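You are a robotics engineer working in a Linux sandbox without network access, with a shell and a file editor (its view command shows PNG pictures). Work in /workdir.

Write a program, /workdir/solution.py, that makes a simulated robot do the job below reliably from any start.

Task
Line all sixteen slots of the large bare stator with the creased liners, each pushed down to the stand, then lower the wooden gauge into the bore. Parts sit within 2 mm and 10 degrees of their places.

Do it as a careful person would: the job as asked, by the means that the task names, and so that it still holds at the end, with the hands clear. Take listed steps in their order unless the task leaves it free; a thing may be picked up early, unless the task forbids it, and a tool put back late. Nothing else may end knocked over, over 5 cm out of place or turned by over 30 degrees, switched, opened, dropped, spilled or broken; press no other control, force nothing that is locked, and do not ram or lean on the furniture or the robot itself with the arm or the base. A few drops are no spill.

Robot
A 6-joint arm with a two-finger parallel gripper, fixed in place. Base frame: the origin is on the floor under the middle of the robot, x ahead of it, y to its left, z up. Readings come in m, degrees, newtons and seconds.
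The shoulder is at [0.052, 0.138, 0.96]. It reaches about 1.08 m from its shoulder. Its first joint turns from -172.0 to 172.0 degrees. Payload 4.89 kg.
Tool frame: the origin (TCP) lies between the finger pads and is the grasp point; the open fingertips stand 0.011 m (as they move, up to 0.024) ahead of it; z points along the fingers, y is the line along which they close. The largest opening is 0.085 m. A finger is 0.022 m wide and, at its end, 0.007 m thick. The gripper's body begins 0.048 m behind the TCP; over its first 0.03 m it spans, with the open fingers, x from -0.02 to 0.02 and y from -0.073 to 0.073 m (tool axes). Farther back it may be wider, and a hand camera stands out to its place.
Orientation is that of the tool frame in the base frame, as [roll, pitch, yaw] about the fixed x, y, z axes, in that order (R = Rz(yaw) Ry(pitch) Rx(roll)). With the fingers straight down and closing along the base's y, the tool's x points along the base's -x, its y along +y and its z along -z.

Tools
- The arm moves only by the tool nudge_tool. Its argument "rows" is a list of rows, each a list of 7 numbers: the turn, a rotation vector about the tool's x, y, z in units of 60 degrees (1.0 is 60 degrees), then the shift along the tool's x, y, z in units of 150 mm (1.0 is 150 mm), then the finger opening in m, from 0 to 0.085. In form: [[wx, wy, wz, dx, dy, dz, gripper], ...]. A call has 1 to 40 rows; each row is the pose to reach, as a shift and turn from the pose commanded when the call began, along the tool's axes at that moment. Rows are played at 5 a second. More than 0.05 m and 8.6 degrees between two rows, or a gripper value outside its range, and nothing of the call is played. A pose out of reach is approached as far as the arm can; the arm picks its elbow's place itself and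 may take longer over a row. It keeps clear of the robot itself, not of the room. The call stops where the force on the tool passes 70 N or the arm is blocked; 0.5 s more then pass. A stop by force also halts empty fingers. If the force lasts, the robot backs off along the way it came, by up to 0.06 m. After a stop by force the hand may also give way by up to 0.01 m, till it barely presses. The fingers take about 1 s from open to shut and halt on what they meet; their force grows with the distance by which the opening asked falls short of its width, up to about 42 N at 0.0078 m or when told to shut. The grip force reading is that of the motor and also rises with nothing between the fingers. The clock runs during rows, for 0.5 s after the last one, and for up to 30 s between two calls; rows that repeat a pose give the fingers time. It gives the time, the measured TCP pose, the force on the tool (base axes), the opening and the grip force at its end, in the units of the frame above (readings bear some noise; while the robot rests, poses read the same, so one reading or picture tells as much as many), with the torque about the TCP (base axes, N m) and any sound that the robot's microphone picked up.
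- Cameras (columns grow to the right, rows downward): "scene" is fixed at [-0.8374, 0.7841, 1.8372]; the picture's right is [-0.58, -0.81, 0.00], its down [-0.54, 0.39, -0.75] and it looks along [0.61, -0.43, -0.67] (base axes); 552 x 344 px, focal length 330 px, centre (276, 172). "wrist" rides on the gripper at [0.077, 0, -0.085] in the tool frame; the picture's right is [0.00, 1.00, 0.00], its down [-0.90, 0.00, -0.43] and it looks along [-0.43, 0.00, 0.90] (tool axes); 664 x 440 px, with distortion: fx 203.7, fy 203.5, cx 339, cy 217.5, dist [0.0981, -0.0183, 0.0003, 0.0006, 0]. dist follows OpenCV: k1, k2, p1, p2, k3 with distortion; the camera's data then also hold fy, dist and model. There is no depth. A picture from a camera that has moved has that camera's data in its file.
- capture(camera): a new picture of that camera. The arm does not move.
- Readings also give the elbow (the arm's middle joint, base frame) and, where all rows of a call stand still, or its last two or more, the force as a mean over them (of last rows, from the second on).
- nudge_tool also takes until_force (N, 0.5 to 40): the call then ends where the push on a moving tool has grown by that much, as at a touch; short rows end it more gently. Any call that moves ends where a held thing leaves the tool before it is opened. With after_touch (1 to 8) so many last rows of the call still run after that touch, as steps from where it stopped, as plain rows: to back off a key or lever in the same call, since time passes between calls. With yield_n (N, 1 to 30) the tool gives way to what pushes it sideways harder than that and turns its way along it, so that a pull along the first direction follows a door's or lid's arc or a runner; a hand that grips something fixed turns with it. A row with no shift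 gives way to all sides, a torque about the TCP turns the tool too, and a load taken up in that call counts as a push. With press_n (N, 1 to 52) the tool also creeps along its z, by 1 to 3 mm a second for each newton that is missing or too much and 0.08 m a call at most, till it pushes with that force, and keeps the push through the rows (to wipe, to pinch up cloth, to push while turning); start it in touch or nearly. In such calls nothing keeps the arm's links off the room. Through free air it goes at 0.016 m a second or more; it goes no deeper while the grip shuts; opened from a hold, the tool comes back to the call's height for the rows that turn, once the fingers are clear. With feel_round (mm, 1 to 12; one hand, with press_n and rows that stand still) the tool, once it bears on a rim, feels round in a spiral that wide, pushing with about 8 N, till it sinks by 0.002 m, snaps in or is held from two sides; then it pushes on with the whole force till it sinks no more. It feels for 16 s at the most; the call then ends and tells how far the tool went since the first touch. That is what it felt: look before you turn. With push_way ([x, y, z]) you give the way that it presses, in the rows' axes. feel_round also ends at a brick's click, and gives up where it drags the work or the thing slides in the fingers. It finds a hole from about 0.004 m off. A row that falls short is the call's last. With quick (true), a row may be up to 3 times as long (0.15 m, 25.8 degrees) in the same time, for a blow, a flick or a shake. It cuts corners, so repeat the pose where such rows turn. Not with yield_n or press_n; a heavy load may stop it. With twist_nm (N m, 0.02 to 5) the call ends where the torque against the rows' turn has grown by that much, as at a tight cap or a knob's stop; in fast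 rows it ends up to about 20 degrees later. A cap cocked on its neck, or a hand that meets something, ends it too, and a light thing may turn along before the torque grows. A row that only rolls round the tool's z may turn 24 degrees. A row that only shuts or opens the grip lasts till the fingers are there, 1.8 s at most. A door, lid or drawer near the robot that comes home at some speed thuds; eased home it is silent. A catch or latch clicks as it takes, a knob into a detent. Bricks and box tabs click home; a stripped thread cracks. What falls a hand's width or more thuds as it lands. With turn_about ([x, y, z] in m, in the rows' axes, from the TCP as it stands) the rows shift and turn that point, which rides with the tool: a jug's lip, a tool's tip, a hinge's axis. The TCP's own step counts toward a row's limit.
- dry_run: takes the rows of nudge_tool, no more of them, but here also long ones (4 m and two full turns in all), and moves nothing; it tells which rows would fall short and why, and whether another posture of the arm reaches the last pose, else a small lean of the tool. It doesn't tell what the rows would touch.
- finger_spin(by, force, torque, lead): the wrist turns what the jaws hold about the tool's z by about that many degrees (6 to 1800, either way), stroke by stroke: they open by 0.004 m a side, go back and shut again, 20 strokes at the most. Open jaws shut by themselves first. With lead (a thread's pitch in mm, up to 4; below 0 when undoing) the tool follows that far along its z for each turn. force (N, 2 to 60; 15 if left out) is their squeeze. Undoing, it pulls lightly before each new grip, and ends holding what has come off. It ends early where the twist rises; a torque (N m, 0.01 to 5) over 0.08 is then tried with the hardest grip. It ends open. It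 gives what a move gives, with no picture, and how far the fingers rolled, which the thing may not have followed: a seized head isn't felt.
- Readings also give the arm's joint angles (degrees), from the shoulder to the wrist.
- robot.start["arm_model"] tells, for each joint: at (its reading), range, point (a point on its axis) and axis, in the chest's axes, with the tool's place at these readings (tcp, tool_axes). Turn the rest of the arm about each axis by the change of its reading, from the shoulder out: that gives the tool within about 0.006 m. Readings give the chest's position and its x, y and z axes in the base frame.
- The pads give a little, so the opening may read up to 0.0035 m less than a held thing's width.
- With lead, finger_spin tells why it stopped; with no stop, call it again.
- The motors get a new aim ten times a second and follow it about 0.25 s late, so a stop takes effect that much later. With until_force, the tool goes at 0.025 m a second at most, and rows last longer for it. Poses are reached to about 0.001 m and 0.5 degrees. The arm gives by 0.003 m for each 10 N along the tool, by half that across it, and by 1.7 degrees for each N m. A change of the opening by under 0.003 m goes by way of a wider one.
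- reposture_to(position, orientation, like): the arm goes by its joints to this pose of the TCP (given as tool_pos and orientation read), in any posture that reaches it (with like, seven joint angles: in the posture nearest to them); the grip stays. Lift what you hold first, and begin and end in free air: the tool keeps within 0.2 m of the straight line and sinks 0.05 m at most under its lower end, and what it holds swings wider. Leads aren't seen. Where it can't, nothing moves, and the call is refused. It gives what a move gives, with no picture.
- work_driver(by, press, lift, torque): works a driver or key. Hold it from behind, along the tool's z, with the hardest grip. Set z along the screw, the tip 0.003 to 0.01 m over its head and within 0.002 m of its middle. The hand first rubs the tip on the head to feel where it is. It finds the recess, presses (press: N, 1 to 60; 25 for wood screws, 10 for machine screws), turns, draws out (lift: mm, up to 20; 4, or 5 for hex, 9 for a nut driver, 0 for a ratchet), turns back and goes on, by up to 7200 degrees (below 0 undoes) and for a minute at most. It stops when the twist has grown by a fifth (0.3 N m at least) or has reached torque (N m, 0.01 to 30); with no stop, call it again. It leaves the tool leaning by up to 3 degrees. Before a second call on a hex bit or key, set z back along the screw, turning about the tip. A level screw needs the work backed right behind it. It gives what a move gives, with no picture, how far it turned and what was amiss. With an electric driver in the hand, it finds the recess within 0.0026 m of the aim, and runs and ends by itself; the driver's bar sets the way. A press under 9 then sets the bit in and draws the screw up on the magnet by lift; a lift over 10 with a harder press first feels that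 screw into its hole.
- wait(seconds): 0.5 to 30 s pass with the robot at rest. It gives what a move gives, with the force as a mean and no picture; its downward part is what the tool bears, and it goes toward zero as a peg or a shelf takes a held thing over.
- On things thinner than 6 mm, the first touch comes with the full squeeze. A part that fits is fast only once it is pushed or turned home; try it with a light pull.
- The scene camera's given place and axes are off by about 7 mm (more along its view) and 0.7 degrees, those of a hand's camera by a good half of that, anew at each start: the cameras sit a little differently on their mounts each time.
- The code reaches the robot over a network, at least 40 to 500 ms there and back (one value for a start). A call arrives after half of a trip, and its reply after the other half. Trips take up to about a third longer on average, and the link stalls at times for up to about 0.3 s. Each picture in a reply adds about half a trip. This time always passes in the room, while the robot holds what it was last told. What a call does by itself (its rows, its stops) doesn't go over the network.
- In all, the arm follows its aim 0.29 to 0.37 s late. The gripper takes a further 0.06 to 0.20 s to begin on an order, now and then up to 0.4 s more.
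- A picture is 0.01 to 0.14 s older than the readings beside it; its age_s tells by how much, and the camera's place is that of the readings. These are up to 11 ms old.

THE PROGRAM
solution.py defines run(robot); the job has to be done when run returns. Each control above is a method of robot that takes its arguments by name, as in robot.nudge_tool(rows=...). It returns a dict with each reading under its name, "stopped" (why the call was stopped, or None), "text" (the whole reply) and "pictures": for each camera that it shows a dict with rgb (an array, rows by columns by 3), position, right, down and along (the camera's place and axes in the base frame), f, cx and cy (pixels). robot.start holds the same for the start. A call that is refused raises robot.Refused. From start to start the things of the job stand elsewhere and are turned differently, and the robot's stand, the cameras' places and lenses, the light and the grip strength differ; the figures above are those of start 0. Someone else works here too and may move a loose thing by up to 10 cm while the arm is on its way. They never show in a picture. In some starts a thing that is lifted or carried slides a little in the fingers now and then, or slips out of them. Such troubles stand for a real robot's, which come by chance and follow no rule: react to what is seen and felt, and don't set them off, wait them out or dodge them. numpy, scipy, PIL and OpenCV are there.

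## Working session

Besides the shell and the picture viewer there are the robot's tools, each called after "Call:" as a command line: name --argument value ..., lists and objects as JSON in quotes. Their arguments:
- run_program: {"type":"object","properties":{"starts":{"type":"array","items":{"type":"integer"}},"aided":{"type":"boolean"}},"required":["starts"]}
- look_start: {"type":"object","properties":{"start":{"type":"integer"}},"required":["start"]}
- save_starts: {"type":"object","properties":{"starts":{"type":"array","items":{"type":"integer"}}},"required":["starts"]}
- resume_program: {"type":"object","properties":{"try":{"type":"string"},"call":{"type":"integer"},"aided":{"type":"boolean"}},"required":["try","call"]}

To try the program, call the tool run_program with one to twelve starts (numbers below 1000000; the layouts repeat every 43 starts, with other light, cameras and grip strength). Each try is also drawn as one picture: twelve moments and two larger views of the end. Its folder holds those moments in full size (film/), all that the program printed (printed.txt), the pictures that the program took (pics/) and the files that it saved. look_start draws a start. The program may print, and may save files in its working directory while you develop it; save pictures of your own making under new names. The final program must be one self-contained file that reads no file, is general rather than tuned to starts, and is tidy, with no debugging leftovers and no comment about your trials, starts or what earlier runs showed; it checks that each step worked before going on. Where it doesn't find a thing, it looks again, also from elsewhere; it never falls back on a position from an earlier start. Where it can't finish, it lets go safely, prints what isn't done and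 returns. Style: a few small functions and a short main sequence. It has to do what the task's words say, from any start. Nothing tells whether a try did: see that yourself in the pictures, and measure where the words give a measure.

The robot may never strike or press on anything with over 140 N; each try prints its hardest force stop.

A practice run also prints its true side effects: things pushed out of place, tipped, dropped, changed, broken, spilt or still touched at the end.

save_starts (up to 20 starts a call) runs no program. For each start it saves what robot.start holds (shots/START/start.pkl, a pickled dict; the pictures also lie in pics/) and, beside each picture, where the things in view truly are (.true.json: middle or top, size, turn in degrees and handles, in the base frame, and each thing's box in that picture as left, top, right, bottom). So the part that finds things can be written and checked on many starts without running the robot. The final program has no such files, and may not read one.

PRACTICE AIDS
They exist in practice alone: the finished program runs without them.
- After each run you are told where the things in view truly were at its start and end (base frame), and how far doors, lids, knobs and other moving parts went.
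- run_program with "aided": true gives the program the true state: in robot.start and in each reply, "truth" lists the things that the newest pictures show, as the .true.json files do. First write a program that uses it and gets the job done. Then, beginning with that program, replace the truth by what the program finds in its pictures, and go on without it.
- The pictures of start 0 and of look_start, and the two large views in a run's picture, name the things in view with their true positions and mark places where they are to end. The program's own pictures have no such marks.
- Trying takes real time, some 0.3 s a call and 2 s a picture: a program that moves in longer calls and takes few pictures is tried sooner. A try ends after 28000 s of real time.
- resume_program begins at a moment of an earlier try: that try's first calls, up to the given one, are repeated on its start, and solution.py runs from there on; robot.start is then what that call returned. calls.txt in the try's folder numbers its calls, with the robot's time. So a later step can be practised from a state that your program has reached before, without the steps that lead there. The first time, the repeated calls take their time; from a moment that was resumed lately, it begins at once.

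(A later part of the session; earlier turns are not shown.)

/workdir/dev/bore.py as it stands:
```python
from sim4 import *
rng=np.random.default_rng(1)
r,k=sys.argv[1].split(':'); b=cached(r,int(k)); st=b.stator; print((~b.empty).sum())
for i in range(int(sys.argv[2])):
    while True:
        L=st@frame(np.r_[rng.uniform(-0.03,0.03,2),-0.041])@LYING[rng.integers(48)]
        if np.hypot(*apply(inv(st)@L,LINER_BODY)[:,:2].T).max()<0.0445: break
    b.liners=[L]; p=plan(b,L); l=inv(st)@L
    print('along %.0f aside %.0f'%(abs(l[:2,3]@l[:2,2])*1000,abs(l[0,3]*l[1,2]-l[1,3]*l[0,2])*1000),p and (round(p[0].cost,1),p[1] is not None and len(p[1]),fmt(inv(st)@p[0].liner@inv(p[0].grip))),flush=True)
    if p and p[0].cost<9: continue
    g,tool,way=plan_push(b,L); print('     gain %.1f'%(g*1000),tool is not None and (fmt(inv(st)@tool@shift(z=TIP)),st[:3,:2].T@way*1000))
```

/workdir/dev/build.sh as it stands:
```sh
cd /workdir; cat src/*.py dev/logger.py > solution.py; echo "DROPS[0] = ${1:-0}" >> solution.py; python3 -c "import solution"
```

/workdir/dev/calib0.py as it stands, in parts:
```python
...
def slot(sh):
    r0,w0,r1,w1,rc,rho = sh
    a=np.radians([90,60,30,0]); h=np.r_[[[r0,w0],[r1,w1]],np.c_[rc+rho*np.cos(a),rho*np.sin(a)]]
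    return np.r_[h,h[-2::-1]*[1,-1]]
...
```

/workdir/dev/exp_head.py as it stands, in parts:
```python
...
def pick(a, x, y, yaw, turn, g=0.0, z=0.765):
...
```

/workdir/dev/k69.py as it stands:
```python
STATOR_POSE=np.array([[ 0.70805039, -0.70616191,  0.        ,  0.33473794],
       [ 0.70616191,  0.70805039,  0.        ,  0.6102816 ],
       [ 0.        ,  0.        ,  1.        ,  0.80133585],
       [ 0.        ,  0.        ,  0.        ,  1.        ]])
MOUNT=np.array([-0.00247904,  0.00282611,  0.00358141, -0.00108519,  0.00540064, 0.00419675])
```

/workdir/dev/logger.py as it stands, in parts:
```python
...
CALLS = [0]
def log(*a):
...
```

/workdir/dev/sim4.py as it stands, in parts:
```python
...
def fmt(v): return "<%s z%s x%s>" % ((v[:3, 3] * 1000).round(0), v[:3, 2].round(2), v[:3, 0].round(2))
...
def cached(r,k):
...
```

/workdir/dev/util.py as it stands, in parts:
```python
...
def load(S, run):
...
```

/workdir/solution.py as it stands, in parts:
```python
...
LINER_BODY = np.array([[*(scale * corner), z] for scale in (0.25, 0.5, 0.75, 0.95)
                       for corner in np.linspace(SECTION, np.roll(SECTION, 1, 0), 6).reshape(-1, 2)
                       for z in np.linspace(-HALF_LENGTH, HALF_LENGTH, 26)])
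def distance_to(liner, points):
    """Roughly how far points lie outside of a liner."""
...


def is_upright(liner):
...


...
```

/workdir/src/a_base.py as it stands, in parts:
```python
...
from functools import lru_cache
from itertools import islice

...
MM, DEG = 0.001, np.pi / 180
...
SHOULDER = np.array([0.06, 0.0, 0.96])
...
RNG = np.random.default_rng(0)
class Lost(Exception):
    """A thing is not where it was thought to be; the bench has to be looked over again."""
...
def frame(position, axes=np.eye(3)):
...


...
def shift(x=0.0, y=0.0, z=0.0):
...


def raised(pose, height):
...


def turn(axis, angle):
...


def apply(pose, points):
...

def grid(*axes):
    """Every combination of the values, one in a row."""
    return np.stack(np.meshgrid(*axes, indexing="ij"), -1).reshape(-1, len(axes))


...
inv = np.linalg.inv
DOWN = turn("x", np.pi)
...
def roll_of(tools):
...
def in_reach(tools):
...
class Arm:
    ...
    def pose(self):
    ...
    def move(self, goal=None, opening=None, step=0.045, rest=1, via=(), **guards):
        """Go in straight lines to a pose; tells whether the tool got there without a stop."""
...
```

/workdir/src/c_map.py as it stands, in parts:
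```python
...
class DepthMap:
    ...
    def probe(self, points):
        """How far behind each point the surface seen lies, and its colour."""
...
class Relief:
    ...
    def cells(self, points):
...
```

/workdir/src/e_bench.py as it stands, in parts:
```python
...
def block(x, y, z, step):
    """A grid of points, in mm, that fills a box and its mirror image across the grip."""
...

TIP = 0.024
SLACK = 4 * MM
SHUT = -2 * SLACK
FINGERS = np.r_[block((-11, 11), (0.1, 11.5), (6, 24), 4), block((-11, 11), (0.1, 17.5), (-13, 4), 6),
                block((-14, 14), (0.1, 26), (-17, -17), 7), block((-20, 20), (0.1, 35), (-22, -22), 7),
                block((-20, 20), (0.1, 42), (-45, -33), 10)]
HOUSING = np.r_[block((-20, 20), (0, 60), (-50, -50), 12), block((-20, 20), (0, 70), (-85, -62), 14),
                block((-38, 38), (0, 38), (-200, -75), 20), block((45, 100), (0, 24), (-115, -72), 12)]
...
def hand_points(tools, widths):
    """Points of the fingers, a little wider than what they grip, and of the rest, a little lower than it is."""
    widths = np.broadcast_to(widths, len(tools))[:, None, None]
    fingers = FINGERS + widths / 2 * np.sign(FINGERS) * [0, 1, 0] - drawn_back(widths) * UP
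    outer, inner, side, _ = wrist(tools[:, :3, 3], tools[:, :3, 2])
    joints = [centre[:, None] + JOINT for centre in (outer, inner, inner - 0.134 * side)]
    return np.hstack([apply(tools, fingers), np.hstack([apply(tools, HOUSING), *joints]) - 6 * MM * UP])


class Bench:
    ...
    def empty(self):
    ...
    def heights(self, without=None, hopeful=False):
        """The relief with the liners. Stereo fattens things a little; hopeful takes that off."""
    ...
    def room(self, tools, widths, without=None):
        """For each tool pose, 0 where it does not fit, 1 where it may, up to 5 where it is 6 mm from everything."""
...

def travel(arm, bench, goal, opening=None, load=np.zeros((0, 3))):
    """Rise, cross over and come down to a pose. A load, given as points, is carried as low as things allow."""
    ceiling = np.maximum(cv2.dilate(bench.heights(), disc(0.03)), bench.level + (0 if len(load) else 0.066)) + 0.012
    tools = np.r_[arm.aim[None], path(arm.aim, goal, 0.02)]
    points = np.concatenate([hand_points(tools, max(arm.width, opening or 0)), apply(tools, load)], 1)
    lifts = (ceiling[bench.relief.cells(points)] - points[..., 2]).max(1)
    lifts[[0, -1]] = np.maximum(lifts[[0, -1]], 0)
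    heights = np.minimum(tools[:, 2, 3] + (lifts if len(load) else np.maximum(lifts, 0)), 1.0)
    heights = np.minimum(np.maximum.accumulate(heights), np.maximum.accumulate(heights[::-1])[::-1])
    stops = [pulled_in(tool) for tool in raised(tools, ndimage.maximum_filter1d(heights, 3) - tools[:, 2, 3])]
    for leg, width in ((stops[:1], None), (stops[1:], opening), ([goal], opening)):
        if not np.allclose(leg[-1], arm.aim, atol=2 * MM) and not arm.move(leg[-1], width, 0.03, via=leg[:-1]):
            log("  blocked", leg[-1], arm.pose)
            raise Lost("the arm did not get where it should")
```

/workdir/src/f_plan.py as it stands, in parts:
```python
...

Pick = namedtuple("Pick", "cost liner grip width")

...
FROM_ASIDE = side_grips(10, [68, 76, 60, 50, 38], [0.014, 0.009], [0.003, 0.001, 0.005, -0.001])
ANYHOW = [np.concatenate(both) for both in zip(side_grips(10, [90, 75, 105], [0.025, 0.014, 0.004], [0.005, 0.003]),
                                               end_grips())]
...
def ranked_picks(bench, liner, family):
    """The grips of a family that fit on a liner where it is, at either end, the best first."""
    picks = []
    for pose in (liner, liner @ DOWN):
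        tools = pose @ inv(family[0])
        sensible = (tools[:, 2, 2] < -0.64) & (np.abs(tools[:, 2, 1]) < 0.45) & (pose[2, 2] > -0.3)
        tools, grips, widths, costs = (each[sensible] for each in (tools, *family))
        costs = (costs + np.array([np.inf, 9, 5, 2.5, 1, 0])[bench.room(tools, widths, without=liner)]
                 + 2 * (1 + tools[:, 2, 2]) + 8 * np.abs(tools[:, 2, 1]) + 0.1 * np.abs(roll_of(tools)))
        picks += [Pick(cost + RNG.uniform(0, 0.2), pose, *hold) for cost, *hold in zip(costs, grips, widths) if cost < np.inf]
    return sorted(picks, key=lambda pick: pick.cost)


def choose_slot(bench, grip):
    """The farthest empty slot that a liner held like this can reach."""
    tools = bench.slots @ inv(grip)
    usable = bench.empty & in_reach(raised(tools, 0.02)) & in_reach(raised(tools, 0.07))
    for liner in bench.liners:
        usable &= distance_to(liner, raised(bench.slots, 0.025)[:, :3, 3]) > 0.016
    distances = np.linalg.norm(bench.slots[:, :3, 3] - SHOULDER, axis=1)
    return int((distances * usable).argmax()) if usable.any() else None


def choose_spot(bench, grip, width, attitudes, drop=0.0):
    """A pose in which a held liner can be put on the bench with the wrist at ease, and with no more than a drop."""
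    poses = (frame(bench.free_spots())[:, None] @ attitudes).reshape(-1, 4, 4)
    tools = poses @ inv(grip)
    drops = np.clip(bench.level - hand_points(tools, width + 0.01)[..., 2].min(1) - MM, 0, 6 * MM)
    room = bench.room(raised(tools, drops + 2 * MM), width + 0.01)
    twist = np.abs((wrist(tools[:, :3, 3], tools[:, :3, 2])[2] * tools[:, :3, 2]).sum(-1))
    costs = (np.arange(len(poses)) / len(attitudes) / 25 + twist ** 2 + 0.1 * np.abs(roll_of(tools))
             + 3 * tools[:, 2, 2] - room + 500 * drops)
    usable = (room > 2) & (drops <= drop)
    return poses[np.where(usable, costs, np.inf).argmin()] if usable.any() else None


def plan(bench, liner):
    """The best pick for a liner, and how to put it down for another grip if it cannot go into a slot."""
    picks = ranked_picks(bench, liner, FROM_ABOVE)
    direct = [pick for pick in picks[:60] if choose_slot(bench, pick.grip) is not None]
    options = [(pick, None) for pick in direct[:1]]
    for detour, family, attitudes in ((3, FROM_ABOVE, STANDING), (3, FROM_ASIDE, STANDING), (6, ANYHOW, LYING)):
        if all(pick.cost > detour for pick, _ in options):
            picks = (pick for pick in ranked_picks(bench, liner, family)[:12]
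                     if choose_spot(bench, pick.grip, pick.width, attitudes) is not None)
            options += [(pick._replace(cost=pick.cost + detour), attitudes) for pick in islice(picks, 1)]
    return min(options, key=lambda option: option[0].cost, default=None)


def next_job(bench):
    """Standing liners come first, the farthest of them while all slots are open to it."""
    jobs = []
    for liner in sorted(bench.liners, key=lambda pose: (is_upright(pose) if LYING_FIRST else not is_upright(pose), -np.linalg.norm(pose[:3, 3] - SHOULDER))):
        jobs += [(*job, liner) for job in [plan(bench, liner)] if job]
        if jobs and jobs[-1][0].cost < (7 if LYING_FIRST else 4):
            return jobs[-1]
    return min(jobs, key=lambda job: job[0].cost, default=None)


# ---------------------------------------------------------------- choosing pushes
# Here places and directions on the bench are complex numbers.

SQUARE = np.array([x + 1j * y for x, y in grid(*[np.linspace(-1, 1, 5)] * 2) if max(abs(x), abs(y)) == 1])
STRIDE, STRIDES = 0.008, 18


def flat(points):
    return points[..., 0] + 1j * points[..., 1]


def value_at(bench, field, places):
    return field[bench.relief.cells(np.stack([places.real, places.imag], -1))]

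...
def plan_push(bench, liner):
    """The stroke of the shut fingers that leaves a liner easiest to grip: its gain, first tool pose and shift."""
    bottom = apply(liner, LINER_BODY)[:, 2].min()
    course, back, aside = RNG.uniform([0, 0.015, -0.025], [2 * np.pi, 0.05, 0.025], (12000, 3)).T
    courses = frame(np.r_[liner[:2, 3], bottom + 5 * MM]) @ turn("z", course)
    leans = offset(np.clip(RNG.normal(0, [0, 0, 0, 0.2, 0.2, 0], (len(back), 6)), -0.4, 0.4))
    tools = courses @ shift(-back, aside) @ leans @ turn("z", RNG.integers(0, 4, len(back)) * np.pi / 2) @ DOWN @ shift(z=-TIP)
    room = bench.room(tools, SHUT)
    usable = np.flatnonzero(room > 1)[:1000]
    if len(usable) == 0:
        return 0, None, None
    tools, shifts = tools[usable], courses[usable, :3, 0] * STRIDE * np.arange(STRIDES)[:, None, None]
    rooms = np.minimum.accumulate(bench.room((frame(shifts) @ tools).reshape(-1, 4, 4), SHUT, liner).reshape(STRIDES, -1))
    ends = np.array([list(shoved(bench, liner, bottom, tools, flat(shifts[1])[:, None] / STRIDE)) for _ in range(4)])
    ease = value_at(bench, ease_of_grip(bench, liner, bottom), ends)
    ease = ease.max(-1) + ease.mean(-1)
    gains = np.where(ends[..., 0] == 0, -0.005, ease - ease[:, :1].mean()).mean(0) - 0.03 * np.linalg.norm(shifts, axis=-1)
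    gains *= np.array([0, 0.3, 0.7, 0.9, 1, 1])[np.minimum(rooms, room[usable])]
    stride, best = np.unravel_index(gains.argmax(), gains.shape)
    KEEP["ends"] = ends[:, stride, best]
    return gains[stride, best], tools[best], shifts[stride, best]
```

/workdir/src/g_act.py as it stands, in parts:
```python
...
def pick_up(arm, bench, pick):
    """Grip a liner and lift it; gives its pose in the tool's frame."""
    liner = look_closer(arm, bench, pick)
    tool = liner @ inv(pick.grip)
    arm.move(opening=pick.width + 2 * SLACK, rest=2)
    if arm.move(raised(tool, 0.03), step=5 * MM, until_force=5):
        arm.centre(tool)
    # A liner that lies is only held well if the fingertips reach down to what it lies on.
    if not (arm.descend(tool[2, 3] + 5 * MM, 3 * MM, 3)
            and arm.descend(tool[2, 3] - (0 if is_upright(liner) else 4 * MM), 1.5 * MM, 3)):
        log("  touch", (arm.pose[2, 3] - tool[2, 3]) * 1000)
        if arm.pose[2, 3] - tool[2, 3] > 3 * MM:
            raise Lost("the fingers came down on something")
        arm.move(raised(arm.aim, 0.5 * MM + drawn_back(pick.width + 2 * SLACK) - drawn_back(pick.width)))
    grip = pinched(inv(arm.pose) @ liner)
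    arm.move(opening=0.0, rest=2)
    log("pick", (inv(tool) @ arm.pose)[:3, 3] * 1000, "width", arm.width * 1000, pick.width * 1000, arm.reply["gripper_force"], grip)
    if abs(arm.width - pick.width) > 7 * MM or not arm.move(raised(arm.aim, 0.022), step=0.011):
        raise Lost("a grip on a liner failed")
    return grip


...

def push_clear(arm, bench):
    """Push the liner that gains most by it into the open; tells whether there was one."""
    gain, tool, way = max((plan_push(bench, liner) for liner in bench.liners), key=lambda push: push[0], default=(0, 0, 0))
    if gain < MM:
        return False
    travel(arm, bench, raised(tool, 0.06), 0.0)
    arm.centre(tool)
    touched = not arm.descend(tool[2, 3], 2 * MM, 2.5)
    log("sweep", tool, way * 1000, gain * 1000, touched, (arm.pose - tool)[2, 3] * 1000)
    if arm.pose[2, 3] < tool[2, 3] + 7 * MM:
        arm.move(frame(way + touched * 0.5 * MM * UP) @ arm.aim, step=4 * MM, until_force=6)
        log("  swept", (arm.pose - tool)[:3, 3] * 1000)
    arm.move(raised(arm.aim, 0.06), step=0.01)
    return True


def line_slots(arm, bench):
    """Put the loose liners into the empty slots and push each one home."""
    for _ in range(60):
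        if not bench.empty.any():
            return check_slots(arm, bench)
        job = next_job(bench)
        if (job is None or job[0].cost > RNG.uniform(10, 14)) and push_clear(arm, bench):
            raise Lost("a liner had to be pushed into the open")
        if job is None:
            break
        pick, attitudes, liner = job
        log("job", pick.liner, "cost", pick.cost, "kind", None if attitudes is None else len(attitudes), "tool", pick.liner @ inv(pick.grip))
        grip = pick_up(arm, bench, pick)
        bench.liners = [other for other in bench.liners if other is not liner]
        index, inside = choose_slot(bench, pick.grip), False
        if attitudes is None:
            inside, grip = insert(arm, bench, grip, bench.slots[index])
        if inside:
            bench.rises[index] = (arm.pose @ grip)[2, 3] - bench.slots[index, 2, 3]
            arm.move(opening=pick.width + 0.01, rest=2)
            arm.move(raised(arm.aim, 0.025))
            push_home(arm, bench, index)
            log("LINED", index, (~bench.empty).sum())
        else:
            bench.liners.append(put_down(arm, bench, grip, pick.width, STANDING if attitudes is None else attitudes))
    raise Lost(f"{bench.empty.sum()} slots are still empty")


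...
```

Call:
resume_program --try "026_start69" --call 594

```text
start 69: the program ran to its end; ended at 1396 s after 155 calls; force stops 0; side effects: none; picture: runs/027_start69/film.png
truly, at the start (base frame, m): creased slot liner middle [0.248, 0.529, 0.765], turned 139.0 degrees; creased slot liner middle [0.235, 0.479, 0.765], turned -1.0 degrees; creased slot liner middle [0.15, 0.566, 0.75], turned 64.0 degrees; creased slot liner middle [0.22, 0.503, 0.746], turned 168.0 degrees; creased slot liner middle [0.083, 0.643, 0.779], turned 84.0 degrees; creased slot liner middle [0.275, 0.463, 0.765], turned -120.0 degrees; creased slot liner middle [0.047, 0.563, 0.765], turned -22.0 degrees; creased slot liner middle [0.267, 0.741, 0.765], turned 0.0 degrees; creased slot liner middle [0.198, 0.554, 0.765], turned -109.0 degrees; creased slot liner middle [0.291, 0.32, 0.765], turned -137.0 degrees; creased slot liner middle [0.421, 0.467, 0.779], turned -6.0 degrees; creased slot liner middle [0.247, 0.398, 0.749], turned 96.0 degrees; creased slot liner middle [0.183, 0.463, 0.765], turned -97.0 degrees; creased slot liner middle [0.412, 0.324, 0.765], turned -35.0 degrees; creased slot liner middle [0.564, 0.462, 0.765], turned -158.0 degrees; creased slot liner middle [0.142, 0.518, 0.75], turned -177.0 degrees
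truly, at the end (base frame, m): creased slot liner middle [0.294, 0.65, 0.785], turned 135.0 degrees; creased slot liner middle [0.387, 0.589, 0.785], turned -23.0 degrees; creased slot liner middle [0.313, 0.558, 0.785], turned -113.0 degrees; creased slot liner middle [0.282, 0.588, 0.785], turned -157.0 degrees; creased slot liner middle [0.334, 0.667, 0.785], turned 89.0 degrees; creased slot liner middle [0.283, 0.632, 0.785], turned 157.0 degrees; creased slot liner middle [0.391, 0.61, 0.785], turned 0.0 degrees; creased slot liner middle [0.356, 0.663, 0.785], turned 69.0 degrees; creased slot liner middle [0.313, 0.663, 0.785], turned 112.0 degrees; creased slot liner middle [0.356, 0.558, 0.785], turned -67.0 degrees; creased slot liner middle [0.387, 0.632, 0.785], turned 22.0 degrees; creased slot liner middle [0.335, 0.554, 0.785], turned -90.0 degrees; creased slot liner middle [0.278, 0.61, 0.785], turned 178.0 degrees; creased slot liner middle [0.374, 0.57, 0.785], turned -45.0 degrees; creased slot liner middle [0.374, 0.65, 0.785], turned 45.0 degrees; creased slot liner middle [0.295, 0.57, 0.785], turned -135.0 degrees
24 0 0 0 0 short -0.2 [0.8 0. ] 0.0242
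24 0 4 0 0 short -0.3 [-0.   0.2] 0.0242
24 0 8 0 0 short 4.7 [ 0.5 -0.2] 0.0242
24 0 12 0 0 short 7.3 [-0.3 -0.1] 0.0242
24 0 16 0 0 short 9.5 [-0.   1.4] 0.0242
24 0 20 0 0 short 32.9 [ 0.7 -0.7] 0.0242
24 0 25 0 0 short 43.8 [0.2 0.4] 0.0242
24 0 30 0 0 short 49.4 [ 0.3 -0.2] 0.0242
24 0 8 -10 0 short 2.8 [-0.9 -0.3] 0.0242
24 0 14 -10 0 short 2.8 [-0.6 -0.3] 0.0242
24 0 20 -10 0 short 2.8 [-0.8 -0.2] 0.0242
24 0 25 -10 0 short 39.6 [-0.4  0.4] 0.0242
24 0 8 -20 0 short 20.6 [-0.  -0.2] 0.0242
24 0 14 -20 0 short 10.9 [-0.6  0.3] 0.0242
24 0 20 -20 0 short 9.1 [0.4 0.7] 0.0242
24 0 26 -20 0 short 34.5 [0.1 0.3] 0.0242
24 0 14 -28 0 short 26.8 [0.3 0.6] 0.0242
24 0 20 -28 0 short 19.5 [ 0.7 -0.5] 0.0242
24 0 26 -28 0 short 23.8 [ 0.5 -0.2] 0.0242
24 8 0 0 0 short 0.2 [0.3 0.3] 0.0242
24 14 0 0 0 short 2.8 [-0.   0.2] 0.0242
24 20 0 0 0 short 5.0 [0.3 0.3] 0.0242
24 26 0 0 0 short 8.0 [-0.1 -0. ] 0.0242
24 0 0 0 20 short 3.5 [-0.1  0.5] 0.024
24 12 0 0 20 short 5.4 [-0.7 -1. ] 0.0243
24 24 0 0 20 short 3.5 [0.3 0. ] 0.0243
24 -12 0 0 -20 short 4.2 [0.7 0.9] 0.0243
24 -24 0 0 -20 short 3.5 [-0.6 -0.1] 0.0243
0 0 14 0 0 short -0.1 [0.4 0.3] 0.0002
0 0 20 0 0 short 4.2 [0.3 0.1] 0.0002
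0 0 26 0 0 short 7.9 [-0.4  0.6] 0.0002
0 0 26 -20 0 short 1.4 [-0.1 -0.4] 0.0002
0 0 33 -20 0 short 1.1 [0.1 0.3] 0.0002
0 20 0 0 0 short 0.1 [ 0.9 -0.1] 0.0002
0 26 0 0 0 short 0.5 [0.6 0.2] 0.0002
36 0 0 0 0 short 4.0 [0.6 0.4] 0.0359
56 0 0 0 0 short 9.7 [ 0.8 -0.3] 0.0557
```

```bash
cd /workdir; python3 - <<'E'
p='src/e_bench.py'; s=open(p).read()
old=s[s.index("TIP = 0.024"):s.index("HOUSING = ")]
new='''TIP = 0.024
FINGERS = np.r_[block((-11, 11), (0.1, 7.5), (12, 24), 4), block((-11, 11), (0.1, 13), (-12, 7), 5.5),
                block((-11, 11), (0.1, 18), (-17, -17), 6), block((-11, 11), (0.1, 27), (-22, -22), 6),
                block((-12, 12), (0.1, 32), (-29, -29), 7), block((-14, 14), (0.1, 41), (-46, -38), 8),
                block((-20, 20), (0.1, 6), (-44, -20), 8)]
'''
s=s.replace(old,new)
s=s.replace('"""Points of the fingers, a little wider than what they grip, and of the rest, a little lower than it is."""','"""Points of the fingers at their openings, and of the rest of the hand a little lower than it is."""')
open(p,'w').write(s)
E
cd dev; cat > probe.py <<'E'
from sim4 import *
b=cached('026_start50',3); st=b.stator; print((~b.empty).sum(),len(FINGERS)); b.rises[:]=0; H=b.heights()
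for w,p in pickle.load(open('../runs/027_start69/probe.pkl','rb')):
    out=[]
    for k in range(4):
        t=st@turn('z',k*np.pi/2)@p; P=hand_points(t[None],w*MM)[0]; out.append((H[b.relief.cells(P)]-P[:,2]).max()*1000)
    print(w,fmt(p@shift(z=TIP))[:50],np.round(out,1))
E
python3 probe.py
```

```text
16 764
24 <[  0.  -1. -42.] z[-0.  0. -1.] x[-1.  0.  0.]> [0.3 0.3 0.3 0.3]
24 <[  0.   4. -42.] z[-0.  0. -1.] x[-1.  0.  0.]> [0.4 0.4 0.4 0.4]
24 <[  0.   8. -37.] z[-0.  0. -1.] x[-1.  0.  0.]> [-4.6 -4.6 -4.6 -0.7]
24 <[ -0.  12. -34.] z[ 0.01 -0.   -1.  ] x[-1.    0. [-3.3 -3.3 -3.3 -3.3]
24 <[  1.  17. -32.] z[-0.  0. -1.] x[-1.  0.  0.]> [-0.6 -0.6 -5.6 -0.6]
24 <[ 0. 19. -8.] z[ 0.01 -0.   -1.  ] x[-1.    0.    [-8.9 -8.8 -8.8 -8.8]
24 <[ 0. 25.  2.] z[-0.  0. -1.] x[-1.  0.  0.]> [-2.8 -2.8 -2.8 -2.8]
24 <[ 0. 30.  8.] z[-0.  0. -1.] x[-1.  0.  0.]> [0.6 0.6 0.6 0.6]
24 <[ -1.   8. -38.] z[ 0.01  0.17 -0.99] x[-1.    0. [0.5 0.5 0.5 0.5]
24 <[ -1.  14. -38.] z[-0.    0.17 -0.99] x[-1.  0.   [0.5 0.5 0.5 0.5]
24 <[ -1.  20. -38.] z[-0.    0.17 -0.99] x[-1.  0.   [0.5 0.5 0.5 0.5]
24 <[-0. 26. -2.] z[-0.    0.17 -0.99] x[-1.  0.  0.] [-2. -2. -2. -2.]
24 <[ -0.   8. -21.] z[ 0.    0.34 -0.94] x[-1.  0. - [-5.4 -5.3 -5.4 -5.4]
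24 <[ -0.  15. -30.] z[ 0.    0.34 -0.94] x[-1.  0. - [-1. -1. -1. -1.]
24 <[  1.  20. -32.] z[-0.    0.35 -0.94] x[-1.    0. [1.  1.1 1.1 1. ]
24 <[ 0. 26. -7.] z[ 0.    0.34 -0.94] x[-1.  0. -0.] [-0. -0. -0. -0.]
24 <[  1.  14. -15.] z[ 0.    0.47 -0.88] x[-1.  0. - [-3.1 -3.1 -3.1 -3.1]
24 <[  0.  19. -22.] z[ 0.    0.47 -0.88] x[-1. -0. - [0.5 0.5 0.5 0.5]
24 <[  0.  26. -17.] z[-0.    0.48 -0.88] x[-1. -0.   [-3. -3. -3. -3.]
24 <[ -8.  -0. -41.] z[ 0. -0. -1.] x[-1. -0. -0.]> [-0.1 -0.1 -0.1 -0.1]
24 <[-14.   0. -39.] z[ 0.   -0.01 -1.  ] x[-1. -0. - [-2.7 -2.7 -2.7 -2.7]
24 <[-20.   0. -36.] z[-0. -0. -1.] x[-1. -0.  0.]> [-4.9 -4.9 -4.9 -4.9]
24 <[-26.   0. -33.] z[-0.    0.01 -1.  ] x[-1. -0. - [15.9 -1.9 16.1 15.9]
24 <[  0.   0. -38.] z[-0.34  0.   -0.94] x[-0.94  0. [0.2 0.2 0.8 0.2]
24 <[-13.  -0. -36.] z[-0.34  0.   -0.94] x[-0.94  0. [-1.1 -1.1 -1.7 -1.1]
24 <[-24.  -0. -38.] z[-0.34 -0.   -0.94] x[-0.94 -0. [0.2 0.2 0.2 0.2]
24 <[ 13.   0. -37.] z[ 0.34 -0.   -0.94] x[-0.94  0. [-0.1  0.2 -0.1  0.2]
24 <[ 24.   0. -38.] z[ 0.34 -0.   -0.94] x[-0.94 -0. [0.3 0.3 0.3 0.3]
0 <[  1.  14. -41.] z[ 0.  0. -1.] x[-1.  0. -0.]> [0.1 0.1 0.1 0.1]
0 <[  0.  20. -37.] z[ 0.  0. -1.] x[-1.  0. -0.]> [-4.1 -0.2 -0.2 -0.2]
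0 <[  0.  27. -33.] z[ 0. -0. -1.] x[-1.  0. -0.]> [-3.9 -3.9 -3.9 -3.9]
0 <[ -0.  26. -40.] z[-0.    0.34 -0.94] x[-1. -0.   [5.7 5.7 5.7 5.7]
0 <[  0.  33. -40.] z[-0.    0.34 -0.94] x[-1. -0.   [6.2 6.2 6.2 6.2]
0 <[-19.  -1. -41.] z[-0. -0. -1.] x[-1. -0.  0.]> [-0. -0. -0. -0.]
0 <[-26.  -0. -41.] z[-0. -0. -1.] x[-1. -0.  0.]> [-0.4 -0.4 -0.4 -0.4]
36 <[  1.  -0. -38.] z[-0.   -0.01 -1.  ] x[-1. -0.   [-3.9 -3.9 -3.9 -3.9]
56 <[  0.  -1. -36.] z[ 0.  0. -1.] x[-1. -0. -0.]> [-0.5 -5.5 -0.5 -5.5]
```

```bash
cd /workdir; python3 - <<'E'
p='src/e_bench.py'; s=open(p).read()
old=s[s.index("FINGERS = np.r_["):s.index("HOUSING = ")]
new='''FINGERS = np.r_[block((-11, 11), (0.1, 7.5), (13, 24), 4), block((-11, 11), (0.1, 13), (-10, 9), 6.5),
                block((-11, 11), (0.1, 17), (-15, -15), 6), block((-11, 11), (0.1, 26), (-20, -20), 6),
                block((-12, 12), (0.1, 31), (-26, -26), 7), block((-14, 14), (0.1, 42), (-45, -36), 9),
                block((-20, 20), (0.1, 6), (-44, -20), 8)]
'''
s=s.replace(old,new)
open(p,'w').write(s)
p='src/f_plan.py'; s=open(p).read()
s=s.replace('"cost liner grip width"','"cost liner grip width opening"')
old=s[s.index("    for pose in (liner, liner @ DOWN):"):s.index("    return sorted(picks, key")]
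new='''    for pose, slack in product((liner, liner @ DOWN), (8 * MM, 4 * MM)):
        tools = pose @ inv(family[0])
        sensible = (tools[:, 2, 2] < -0.64) & (np.abs(tools[:, 2, 1]) < 0.45) & (pose[2, 2] > -0.3)
        tools, grips, widths, costs = (each[sensible] for each in (tools, *family))
        costs = (costs + np.array([np.inf, 9, 5, 2.5, 1, 0])[bench.room(tools, widths + slack, without=liner)]
                 + 2 * (1 + tools[:, 2, 2]) + 8 * np.abs(tools[:, 2, 1]) + 0.1 * np.abs(roll_of(tools))
                 + 700 * (8 * MM - slack) + RNG.uniform(0, 0.2, len(tools)))
        picks += [Pick(cost, pose, grip, width, width + slack)
                  for cost, grip, width in zip(costs, grips, widths) if cost < np.inf]
'''
s=s.replace(old,new)
s=s.replace("width + 0.01)","width + 0.016)")
s=s.replace("bench.room(tools, SHUT)","bench.room(tools, 0.0)").replace("reshape(-1, 4, 4), SHUT, liner)","reshape(-1, 4, 4), 0.0, liner)")
s=s.replace("ease - ease[:, :1].mean()","ease - ease[:, :1]")
s=s.replace("[0.025, 0.014, 0.004], [0.005, 0.003])","[0.025, 0.014, 0.004], [0.005, 0.003, 0.001, -0.001])")
open(p,'w').write(s)
p='src/a_base.py'; s=open(p).read()
s=s.replace("from itertools import islice","from itertools import islice, product")
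open(p,'w').write(s)
p='src/g_act.py'; s=open(p).read()
s=s.replace("pick.width + 2 * SLACK","pick.opening")
open(p,'w').write(s)
E
grep -n "SLACK\|SHUT" src/*; cd dev; sed -i 's/p\[1\] is not None and len(p\[1\]),/p[1] is not None and len(p[1]),round((p[0].opening-p[0].width)*1000),/; s/p\[0\].cost<9/p[0].cost<12/' bore.py; (python3 bore.py 026_start88:6 14 > /tmp/o1 2>&1 & python3 bore.py 026_start50:1 14 > /tmp/o2 2>&1; wait); cat /tmp/o1 /tmp/o2
```

```text
15
along 5 aside 20 (np.float64(15.6), 48, 8, '<[  2.  16. -11.] z[-0.26  0.17 -0.95] x[-0.97 -0.04  0.25]>')
     gain 1.2 ('<[-13. -11. -36.] z[-0.05 -0.04 -1.  ] x[-0.82 -0.57  0.07]>', array([6.55, 4.59]))
along 12 aside 9 (np.float64(10.1), 48, 8, '<[  7.  -5. -10.] z[-0.  0. -1.] x[-0.71 -0.71  0.  ]>')
along 4 aside 21 None
     gain 0.8 ('<[-20.  -1. -36.] z[-0.03 -0.07 -1.  ] x[-0.34  0.94 -0.06]>', array([7.52, 2.73]))
along 5 aside 13 (np.float64(11.3), 48, 8, '<[ 10.   1. -12.] z[ 0.15  0.09 -0.98] x[-0.5   0.87 -0.  ]>')
along 11 aside 14 (np.float64(9.1), 24, 8, '<[  8.  -9. -11.] z[ 0.23  0.19 -0.96] x[-0.21 -0.95 -0.24]>')
along 3 aside 23 None
     gain 1.1 ('<[  0. -11. -36.] z[ 0.2  -0.07 -0.98] x[0.87 0.48 0.14]>', array([-3.78,  7.05]))
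along 0 aside 1 (np.float64(7.8), 48, 8, '<[  1.   1. -14.] z[ 0.  0. -1.] x[-0.97  0.26 -0.  ]>')
along 4 aside 22 None
     gain 2.3 ('<[  3.  33. -36.] z[-0.03  0.23 -0.97] x[ 0.93 -0.35 -0.11]>', array([ 7.44, -2.94]))
along 3 aside 21 (np.float64(19.7), 48, 4, '<[-13. -11. -11.] z[-0.3   0.06 -0.95] x[-0.65  0.71  0.25]>')
     gain 0.0 ('<[ -6.  17. -36.] z[-0.12  0.1  -0.99] x[0.61 0.79 0.01]>', array([-4.88, -6.34]))
along 5 aside 5 (np.float64(6.5), 24, 8, '<[ -5. -11. -14.] z[-0.    0.24 -0.97] x[ 0.   -0.97 -0.24]>')
along 18 aside 1 (np.float64(6.3), 24, 8, '<[  1.  -1. -10.] z[ 0.12 -0.21 -0.97] x[-0.49  0.84 -0.24]>')
along 9 aside 10 (np.float64(11.9), 48, 8, '<[ -7. -11. -14.] z[ 0.  0. -1.] x[-0.26  0.97 -0.  ]>')
along 0 aside 22 (np.float64(17.1), 48, 4, '<[  9. -15. -10.] z[ 0.09 -0.15 -0.98] x[-0.87 -0.5  -0.  ]>')
     gain 0.0 ('<[-26.   1. -36.] z[-0.11 -0.04 -0.99] x[ 0.56 -0.83 -0.03]>', array([0., 0.]))
along 14 aside 7 (np.float64(8.3), 24, 8, '<[ -7.  -9. -10.] z[-0.    0.24 -0.97] x[-0.   -0.97 -0.24]>')
7
along 5 aside 20 (np.float64(13.4), 48, 8, '<[ -5.  11. -11.] z[ 0.    0.34 -0.94] x[-1.  0. -0.]>')
     gain 1.5 ('<[ 20. -15. -36.] z[ 0.06 -0.08 -1.  ] x[-0.93  0.36 -0.08]>', array([-7.44,  2.94]))
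along 12 aside 9 (np.float64(7.5), 24, 8, '<[  0.  -7. -11.] z[ 0.29  0.05 -0.96] x[-0.66 -0.72 -0.24]>')
along 4 aside 21 (np.float64(15.8), 48, 8, '<[ 11.  -6. -11.] z[ 0.24 -0.24 -0.94] x[-0.71 -0.71  0.  ]>')
     gain 0.8 ('<[-18.  -3. -36.] z[-0.03  0.01 -1.  ] x[ 0.89 -0.46 -0.03]>', array([ 7.1, -3.7]))
along 5 aside 13 (np.float64(9.3), 48, 8, '<[ 10.   0. -10.] z[ 0.15  0.09 -0.98] x[-0.5   0.87 -0.  ]>')
along 11 aside 14 (np.float64(9.1), 24, 8, '<[  8.  -9. -11.] z[ 0.23  0.19 -0.96] x[-0.21 -0.95 -0.24]>')
along 3 aside 23 (np.float64(15.9), 48, 8, '<[  4.  14. -11.] z[ 0.17  0.3  -0.94] x[-0.87  0.5  -0.  ]>')
     gain 1.3 ('<[-21. -11. -36.] z[-0.24  0.16 -0.96] x[-0.76  0.58  0.29]>', array([4.82, 6.39]))
along 0 aside 1 (np.float64(6.1), 24, 8, '<[-16.   5. -10.] z[ 0.23 -0.06 -0.97] x[-0.94  0.25 -0.24]>')
along 4 aside 22 (np.float64(16.0), 48, 8, '<[ 14.   0. -11.] z[ 0.33 -0.09 -0.94] x[ 0.26  0.97 -0.  ]>')
     gain 2.0 ('<[ -6.  21. -36.] z[ 0.   -0.08 -1.  ] x[-0.18  0.98 -0.08]>', array([ 1.41, -7.88]))
along 3 aside 21 None
     gain 1.3 ('<[ 22.   2. -36.] z[ 0.2  -0.1  -0.97] x[-0.96 -0.21 -0.18]>', array([-7.84, -1.57]))
along 5 aside 5 (np.float64(6.2), 24, 8, '<[ -5. -12. -10.] z[ 0.    0.24 -0.97] x[-0.   -0.97 -0.24]>')
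along 18 aside 1 (np.float64(6.9), 24, 8, '<[ -1.   3. -14.] z[ 0.12 -0.21 -0.97] x[-0.49  0.84 -0.24]>')
along 9 aside 10 (np.float64(7.7), 24, 8, '<[-12.   5. -10.] z[ 0.06 -0.23 -0.97] x[-0.25  0.94 -0.24]>')
along 0 aside 22 (np.float64(15.9), 48, 8, '<[  7. -12. -11.] z[ 0.17 -0.3  -0.94] x[-0.87 -0.5  -0.  ]>')
     gain 0.4 ('<[ 27.  16. -36.] z[ 0.17  0.03 -0.98] x[ 0.62 -0.78  0.09]>', array([-12.46, -10.04]))
along 14 aside 7 (np.float64(5.2), 24, 8, '<[ -7.  -4. -10.] z[-0.    0.24 -0.97] x[-0.   -0.97 -0.24]>')
```

```bash
cd /workdir; python3 - <<'E'
p='src/f_plan.py'; s=open(p).read()
old=s[s.index("def choose_slot"):s.index("def choose_spot")]
new='''def choose_slot(bench, pick):
    """An empty slot that the liner can reach in this grip: far ones first, and on the side that it comes from."""
    tools, places = bench.slots @ inv(pick.grip), flat(bench.slots[:, :3, 3] - bench.stator[:3, 3])
    usable = bench.empty & in_reach(raised(tools, 0.02)) & in_reach(raised(tools, 0.07))
    for liner in bench.liners:
        usable &= distance_to(liner, raised(bench.slots, 0.025)[:, :3, 3]) > 0.016
    detours = np.abs(np.angle(places / flat(pick.liner[:3, 3] - bench.stator[:3, 3])))
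    merits = np.linalg.norm(bench.slots[:, :3, 3] - SHOULDER, axis=1) - 0.03 * detours
    return int((merits * usable).argmax()) if usable.any() else None


'''
s=s.replace(old,new)
s=s.replace("choose_slot(bench, pick.grip)","choose_slot(bench, pick)")
old=s[s.index("def next_job"):s.index("# ---------------------------------------------------------------- choosing pushes")]
new='''def next_job(bench):
    """A liner in the bore comes first, while there is room round it; then those that stand, the farthest first."""
    def in_bore(liner):
        return abs(flat(liner[:3, 3] - bench.stator[:3, 3])) < 0.044

    jobs = []
    for liner in sorted(bench.liners, key=lambda pose: (not in_bore(pose), not is_upright(pose),
                                                        -np.linalg.norm(pose[:3, 3] - SHOULDER))):
        jobs += [(*job, liner) for job in [plan(bench, liner)] if job]
        if jobs and jobs[-1][0].cost < (14 if in_bore(jobs[-1][2]) else 4):
            return jobs[-1]
    return min(jobs, key=lambda job: job[0].cost, default=None)


'''
s=s.replace(old,new)
s=s.replace('''def flat(points):
    return points[..., 0] + 1j * points[..., 1]


''','')
s=s.replace("# Here places and directions on the bench are complex numbers.\n","")
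open(p,'w').write(s)
p='src/a_base.py'; s=open(p).read()
s=s.replace('''def grid(*axes):''','''def flat(points):
    """Places or directions on the bench as complex numbers."""
    return points[..., 0] + 1j * points[..., 1]


def grid(*axes):''')
open(p,'w').write(s)
p='src/g_act.py'; s=open(p).read()
s=s.replace("choose_slot(bench, pick.grip)","choose_slot(bench, pick)")
s=s.replace('''def push_clear(arm, bench):
    """Push the liner that gains most by it into the open; tells whether there was one."""''','''def push_clear(arm, bench, least):
    """Push the liner that gains most by it into the open; tells whether one gained enough."""''')
s=s.replace("    if gain < MM:\n","    if gain <= least:\n")
s=s.replace("and push_clear(arm, bench):","and push_clear(arm, bench, 4 * MM if job else 0):")
open(p,'w').write(s)
p='src/e_bench.py'; s=open(p).read()
s=s.replace('''def travel(arm, bench''','''def round_the_bore(bench, tools, load):
    """Bend a way so that its load passes over the slots rather than over the open bore, unless it is bound there."""
    places = flat(apply(tools, load).mean(1) - bench.stator[:3, 3])
    inside = 1 + np.flatnonzero(abs(places[1:-1]) < 0.06)
    if len(inside) and abs(places[-1]) > 0.044:
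        first, last = places[inside[0] - 1], places[inside[-1] + 1]
        angles = np.angle(first) + np.angle(last / first) * np.linspace(0, 1, len(inside) + 2)[1:-1]
        bends = 0.064 * np.exp(1j * angles) - places[inside]
        tools[inside] = shift(bends.real, bends.imag) @ tools[inside]
    return tools


def travel(arm, bench''')
s=s.replace('''    points = np.concatenate([hand_points(tools, max''','''    tools = round_the_bore(bench, tools, load) if len(load) else tools
    points = np.concatenate([hand_points(tools, max''')
open(p,'w').write(s)
E
cat >> dev/logger.py <<'E'
BORE = [0]
_insert = insert
def insert(arm, bench, grip, slot):
    """Test aid: drop the last liners into the bore."""
    if BORE[0] and bench.empty.sum() <= 4:
        BORE[0] -= 1
        rng = np.random.default_rng(CALLS[0])
        goal = frame(np.r_[rng.uniform(-0.022, 0.022, 2), 0.046] + bench.stator[:3, 3], slot[:3, :3]) @ inv(grip)
        travel(arm, bench, goal, load=apply(grip, LINER_BODY[::25]))
        arm.move(frame(np.r_[rng.normal(0, 0.012, 2), 0]) @ goal @ turn("y", 0.15), 0.04, step=0.01, rest=3)
        log("DROPPED", 0)
        raise Lost("injected")
    return _insert(arm, bench, grip, slot)
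E
cat > dev/exp7.py <<'E'
def find_stator(arm): return STATOR_POSE
def calibrate(arm, stator): arm.mount = MOUNT; return stator
BORE[0] = 7
PATIENCE = 25
E
sh dev/build.sh; cat dev/k69.py dev/exp7.py >> solution.py; grep -n "LINED" runs/026_start69/log.txt | tail -6
```

```text
113:c376 p89 LINED 6 11
122:c398 p92 LINED 11 12
138:c443 p100 LINED 7 13
154:c489 p108 LINED 10 14
170:c538 p116 LINED 8 15
186:c585 p124 LINED 9 16
```

```bash
cd /workdir; sed -i 's/bench.empty.sum() <= 4/bench.empty.sum() <= 5/' dev/logger.py; sh dev/build.sh; cat dev/k69.py dev/exp7.py >> solution.py
```

```text
(no output)
```

Call:
resume_program --try "026_start69" --call 376 --aided true

```text
start 69: the program ran to its end; ended at 6158 s after 3956 calls; force stops 0; side effects: none; picture: runs/028_start69/film.png
truly, at the start (base frame, m): creased slot liner middle [0.248, 0.529, 0.765], turned 139.0 degrees; creased slot liner middle [0.235, 0.479, 0.765], turned -1.0 degrees; creased slot liner middle [0.15, 0.566, 0.75], turned 64.0 degrees; creased slot liner middle [0.22, 0.503, 0.746], turned 168.0 degrees; creased slot liner middle [0.083, 0.643, 0.779], turned 84.0 degrees; creased slot liner middle [0.275, 0.463, 0.765], turned -120.0 degrees; creased slot liner middle [0.047, 0.563, 0.765], turned -22.0 degrees; creased slot liner middle [0.267, 0.741, 0.765], turned 0.0 degrees; creased slot liner middle [0.198, 0.554, 0.765], turned -109.0 degrees; creased slot liner middle [0.291, 0.32, 0.765], turned -137.0 degrees; creased slot liner middle [0.421, 0.467, 0.779], turned -6.0 degrees; creased slot liner middle [0.247, 0.398, 0.749], turned 96.0 degrees; creased slot liner middle [0.183, 0.463, 0.765], turned -97.0 degrees; creased slot liner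 middle [0.412, 0.324, 0.765], turned -35.0 degrees; creased slot liner middle [0.564, 0.462, 0.765], turned -158.0 degrees; creased slot liner middle [0.142, 0.518, 0.75], turned -177.0 degrees
truly, at the end (base frame, m): creased slot liner middle [0.294, 0.65, 0.785], turned 134.0 degrees; creased slot liner middle [0.387, 0.589, 0.785], turned -22.0 degrees; creased slot liner middle [0.356, 0.558, 0.785], turned -67.0 degrees; creased slot liner middle [0.357, 0.626, 0.766], turned -149.0 degrees; creased slot liner middle [0.334, 0.667, 0.785], turned 89.0 degrees; creased slot liner middle [0.282, 0.632, 0.785], turned 158.0 degrees; creased slot liner middle [0.391, 0.61, 0.785], turned 0.0 degrees; creased slot liner middle [0.356, 0.663, 0.785], turned 69.0 degrees; creased slot liner middle [0.313, 0.662, 0.785], turned 113.0 degrees; creased slot liner middle [0.313, 0.558, 0.785], turned -113.0 degrees; creased slot liner middle [0.387, 0.632, 0.785], turned 22.0 degrees; creased slot liner middle [0.282, 0.589, 0.785], turned -159.0 degrees; creased slot liner middle [0.278, 0.61, 0.785], turned -179.0 degrees; creased slot liner middle [0.374, 0.571, 0.785], turned -45.0 degrees; creased slot liner middle [0.374, 0.65, 0.785], turned 45.0 degrees; creased slot liner middle [0.294, 0.57, 0.785], turned -136.0 degrees
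Looking again: injected.
Looking again: injected.
Looking again: the fingers came down on something.
Looking again: a liner had to be pushed into the open.
Looking again: injected.
Looking again: injected.
Looking again: injected.
Looking again: a grip on a liner failed.
Looking again: injected.
Looking again: injected.
Looking again: a liner had to be pushed into the open.
Looking again: a liner had to be pushed into the open.
Looking again: a liner had to be pushed into the open.
Looking again: a liner had to be pushed into the open.
Looking again: a liner had to be pushed into the open.
Looking again: a liner had to be pushed into the open.
Looking again: a liner had to be pushed into the open.
Looking again: a liner had to be pushed into the open.
Looking again: a liner had to be pushed into the open.
Looking again: a liner had to be pushed into the open.
Looking again: a liner had to be pushed into the open.
Looking again: a liner had to be pushed into the open.
Looking again: a liner had to be pushed into the open.
Looking again: a liner had to be pushed into the open.
Looking again: a liner had to be pushed into the open.
Looking again: a liner had to be pushed into the open.
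Looking again: a liner had to be pushed into the open.
Looking again: a liner had to be pushed into the open.
Looking again: a liner had to be pushed into the open.
Looking again: a liner had to be pushed into the open.
Looking again: a liner had to be pushed into the open.
Looking again: a liner had to be pushed into the open.
Looking again: a liner had to be pushed into the open.
Looking again: a liner had to be pushed into the open.
Looking again: a liner had to be pushed into the open.
Not done: the slots are not all lined and the gauge is not in the bore (a liner had to be pushed into the open).
```

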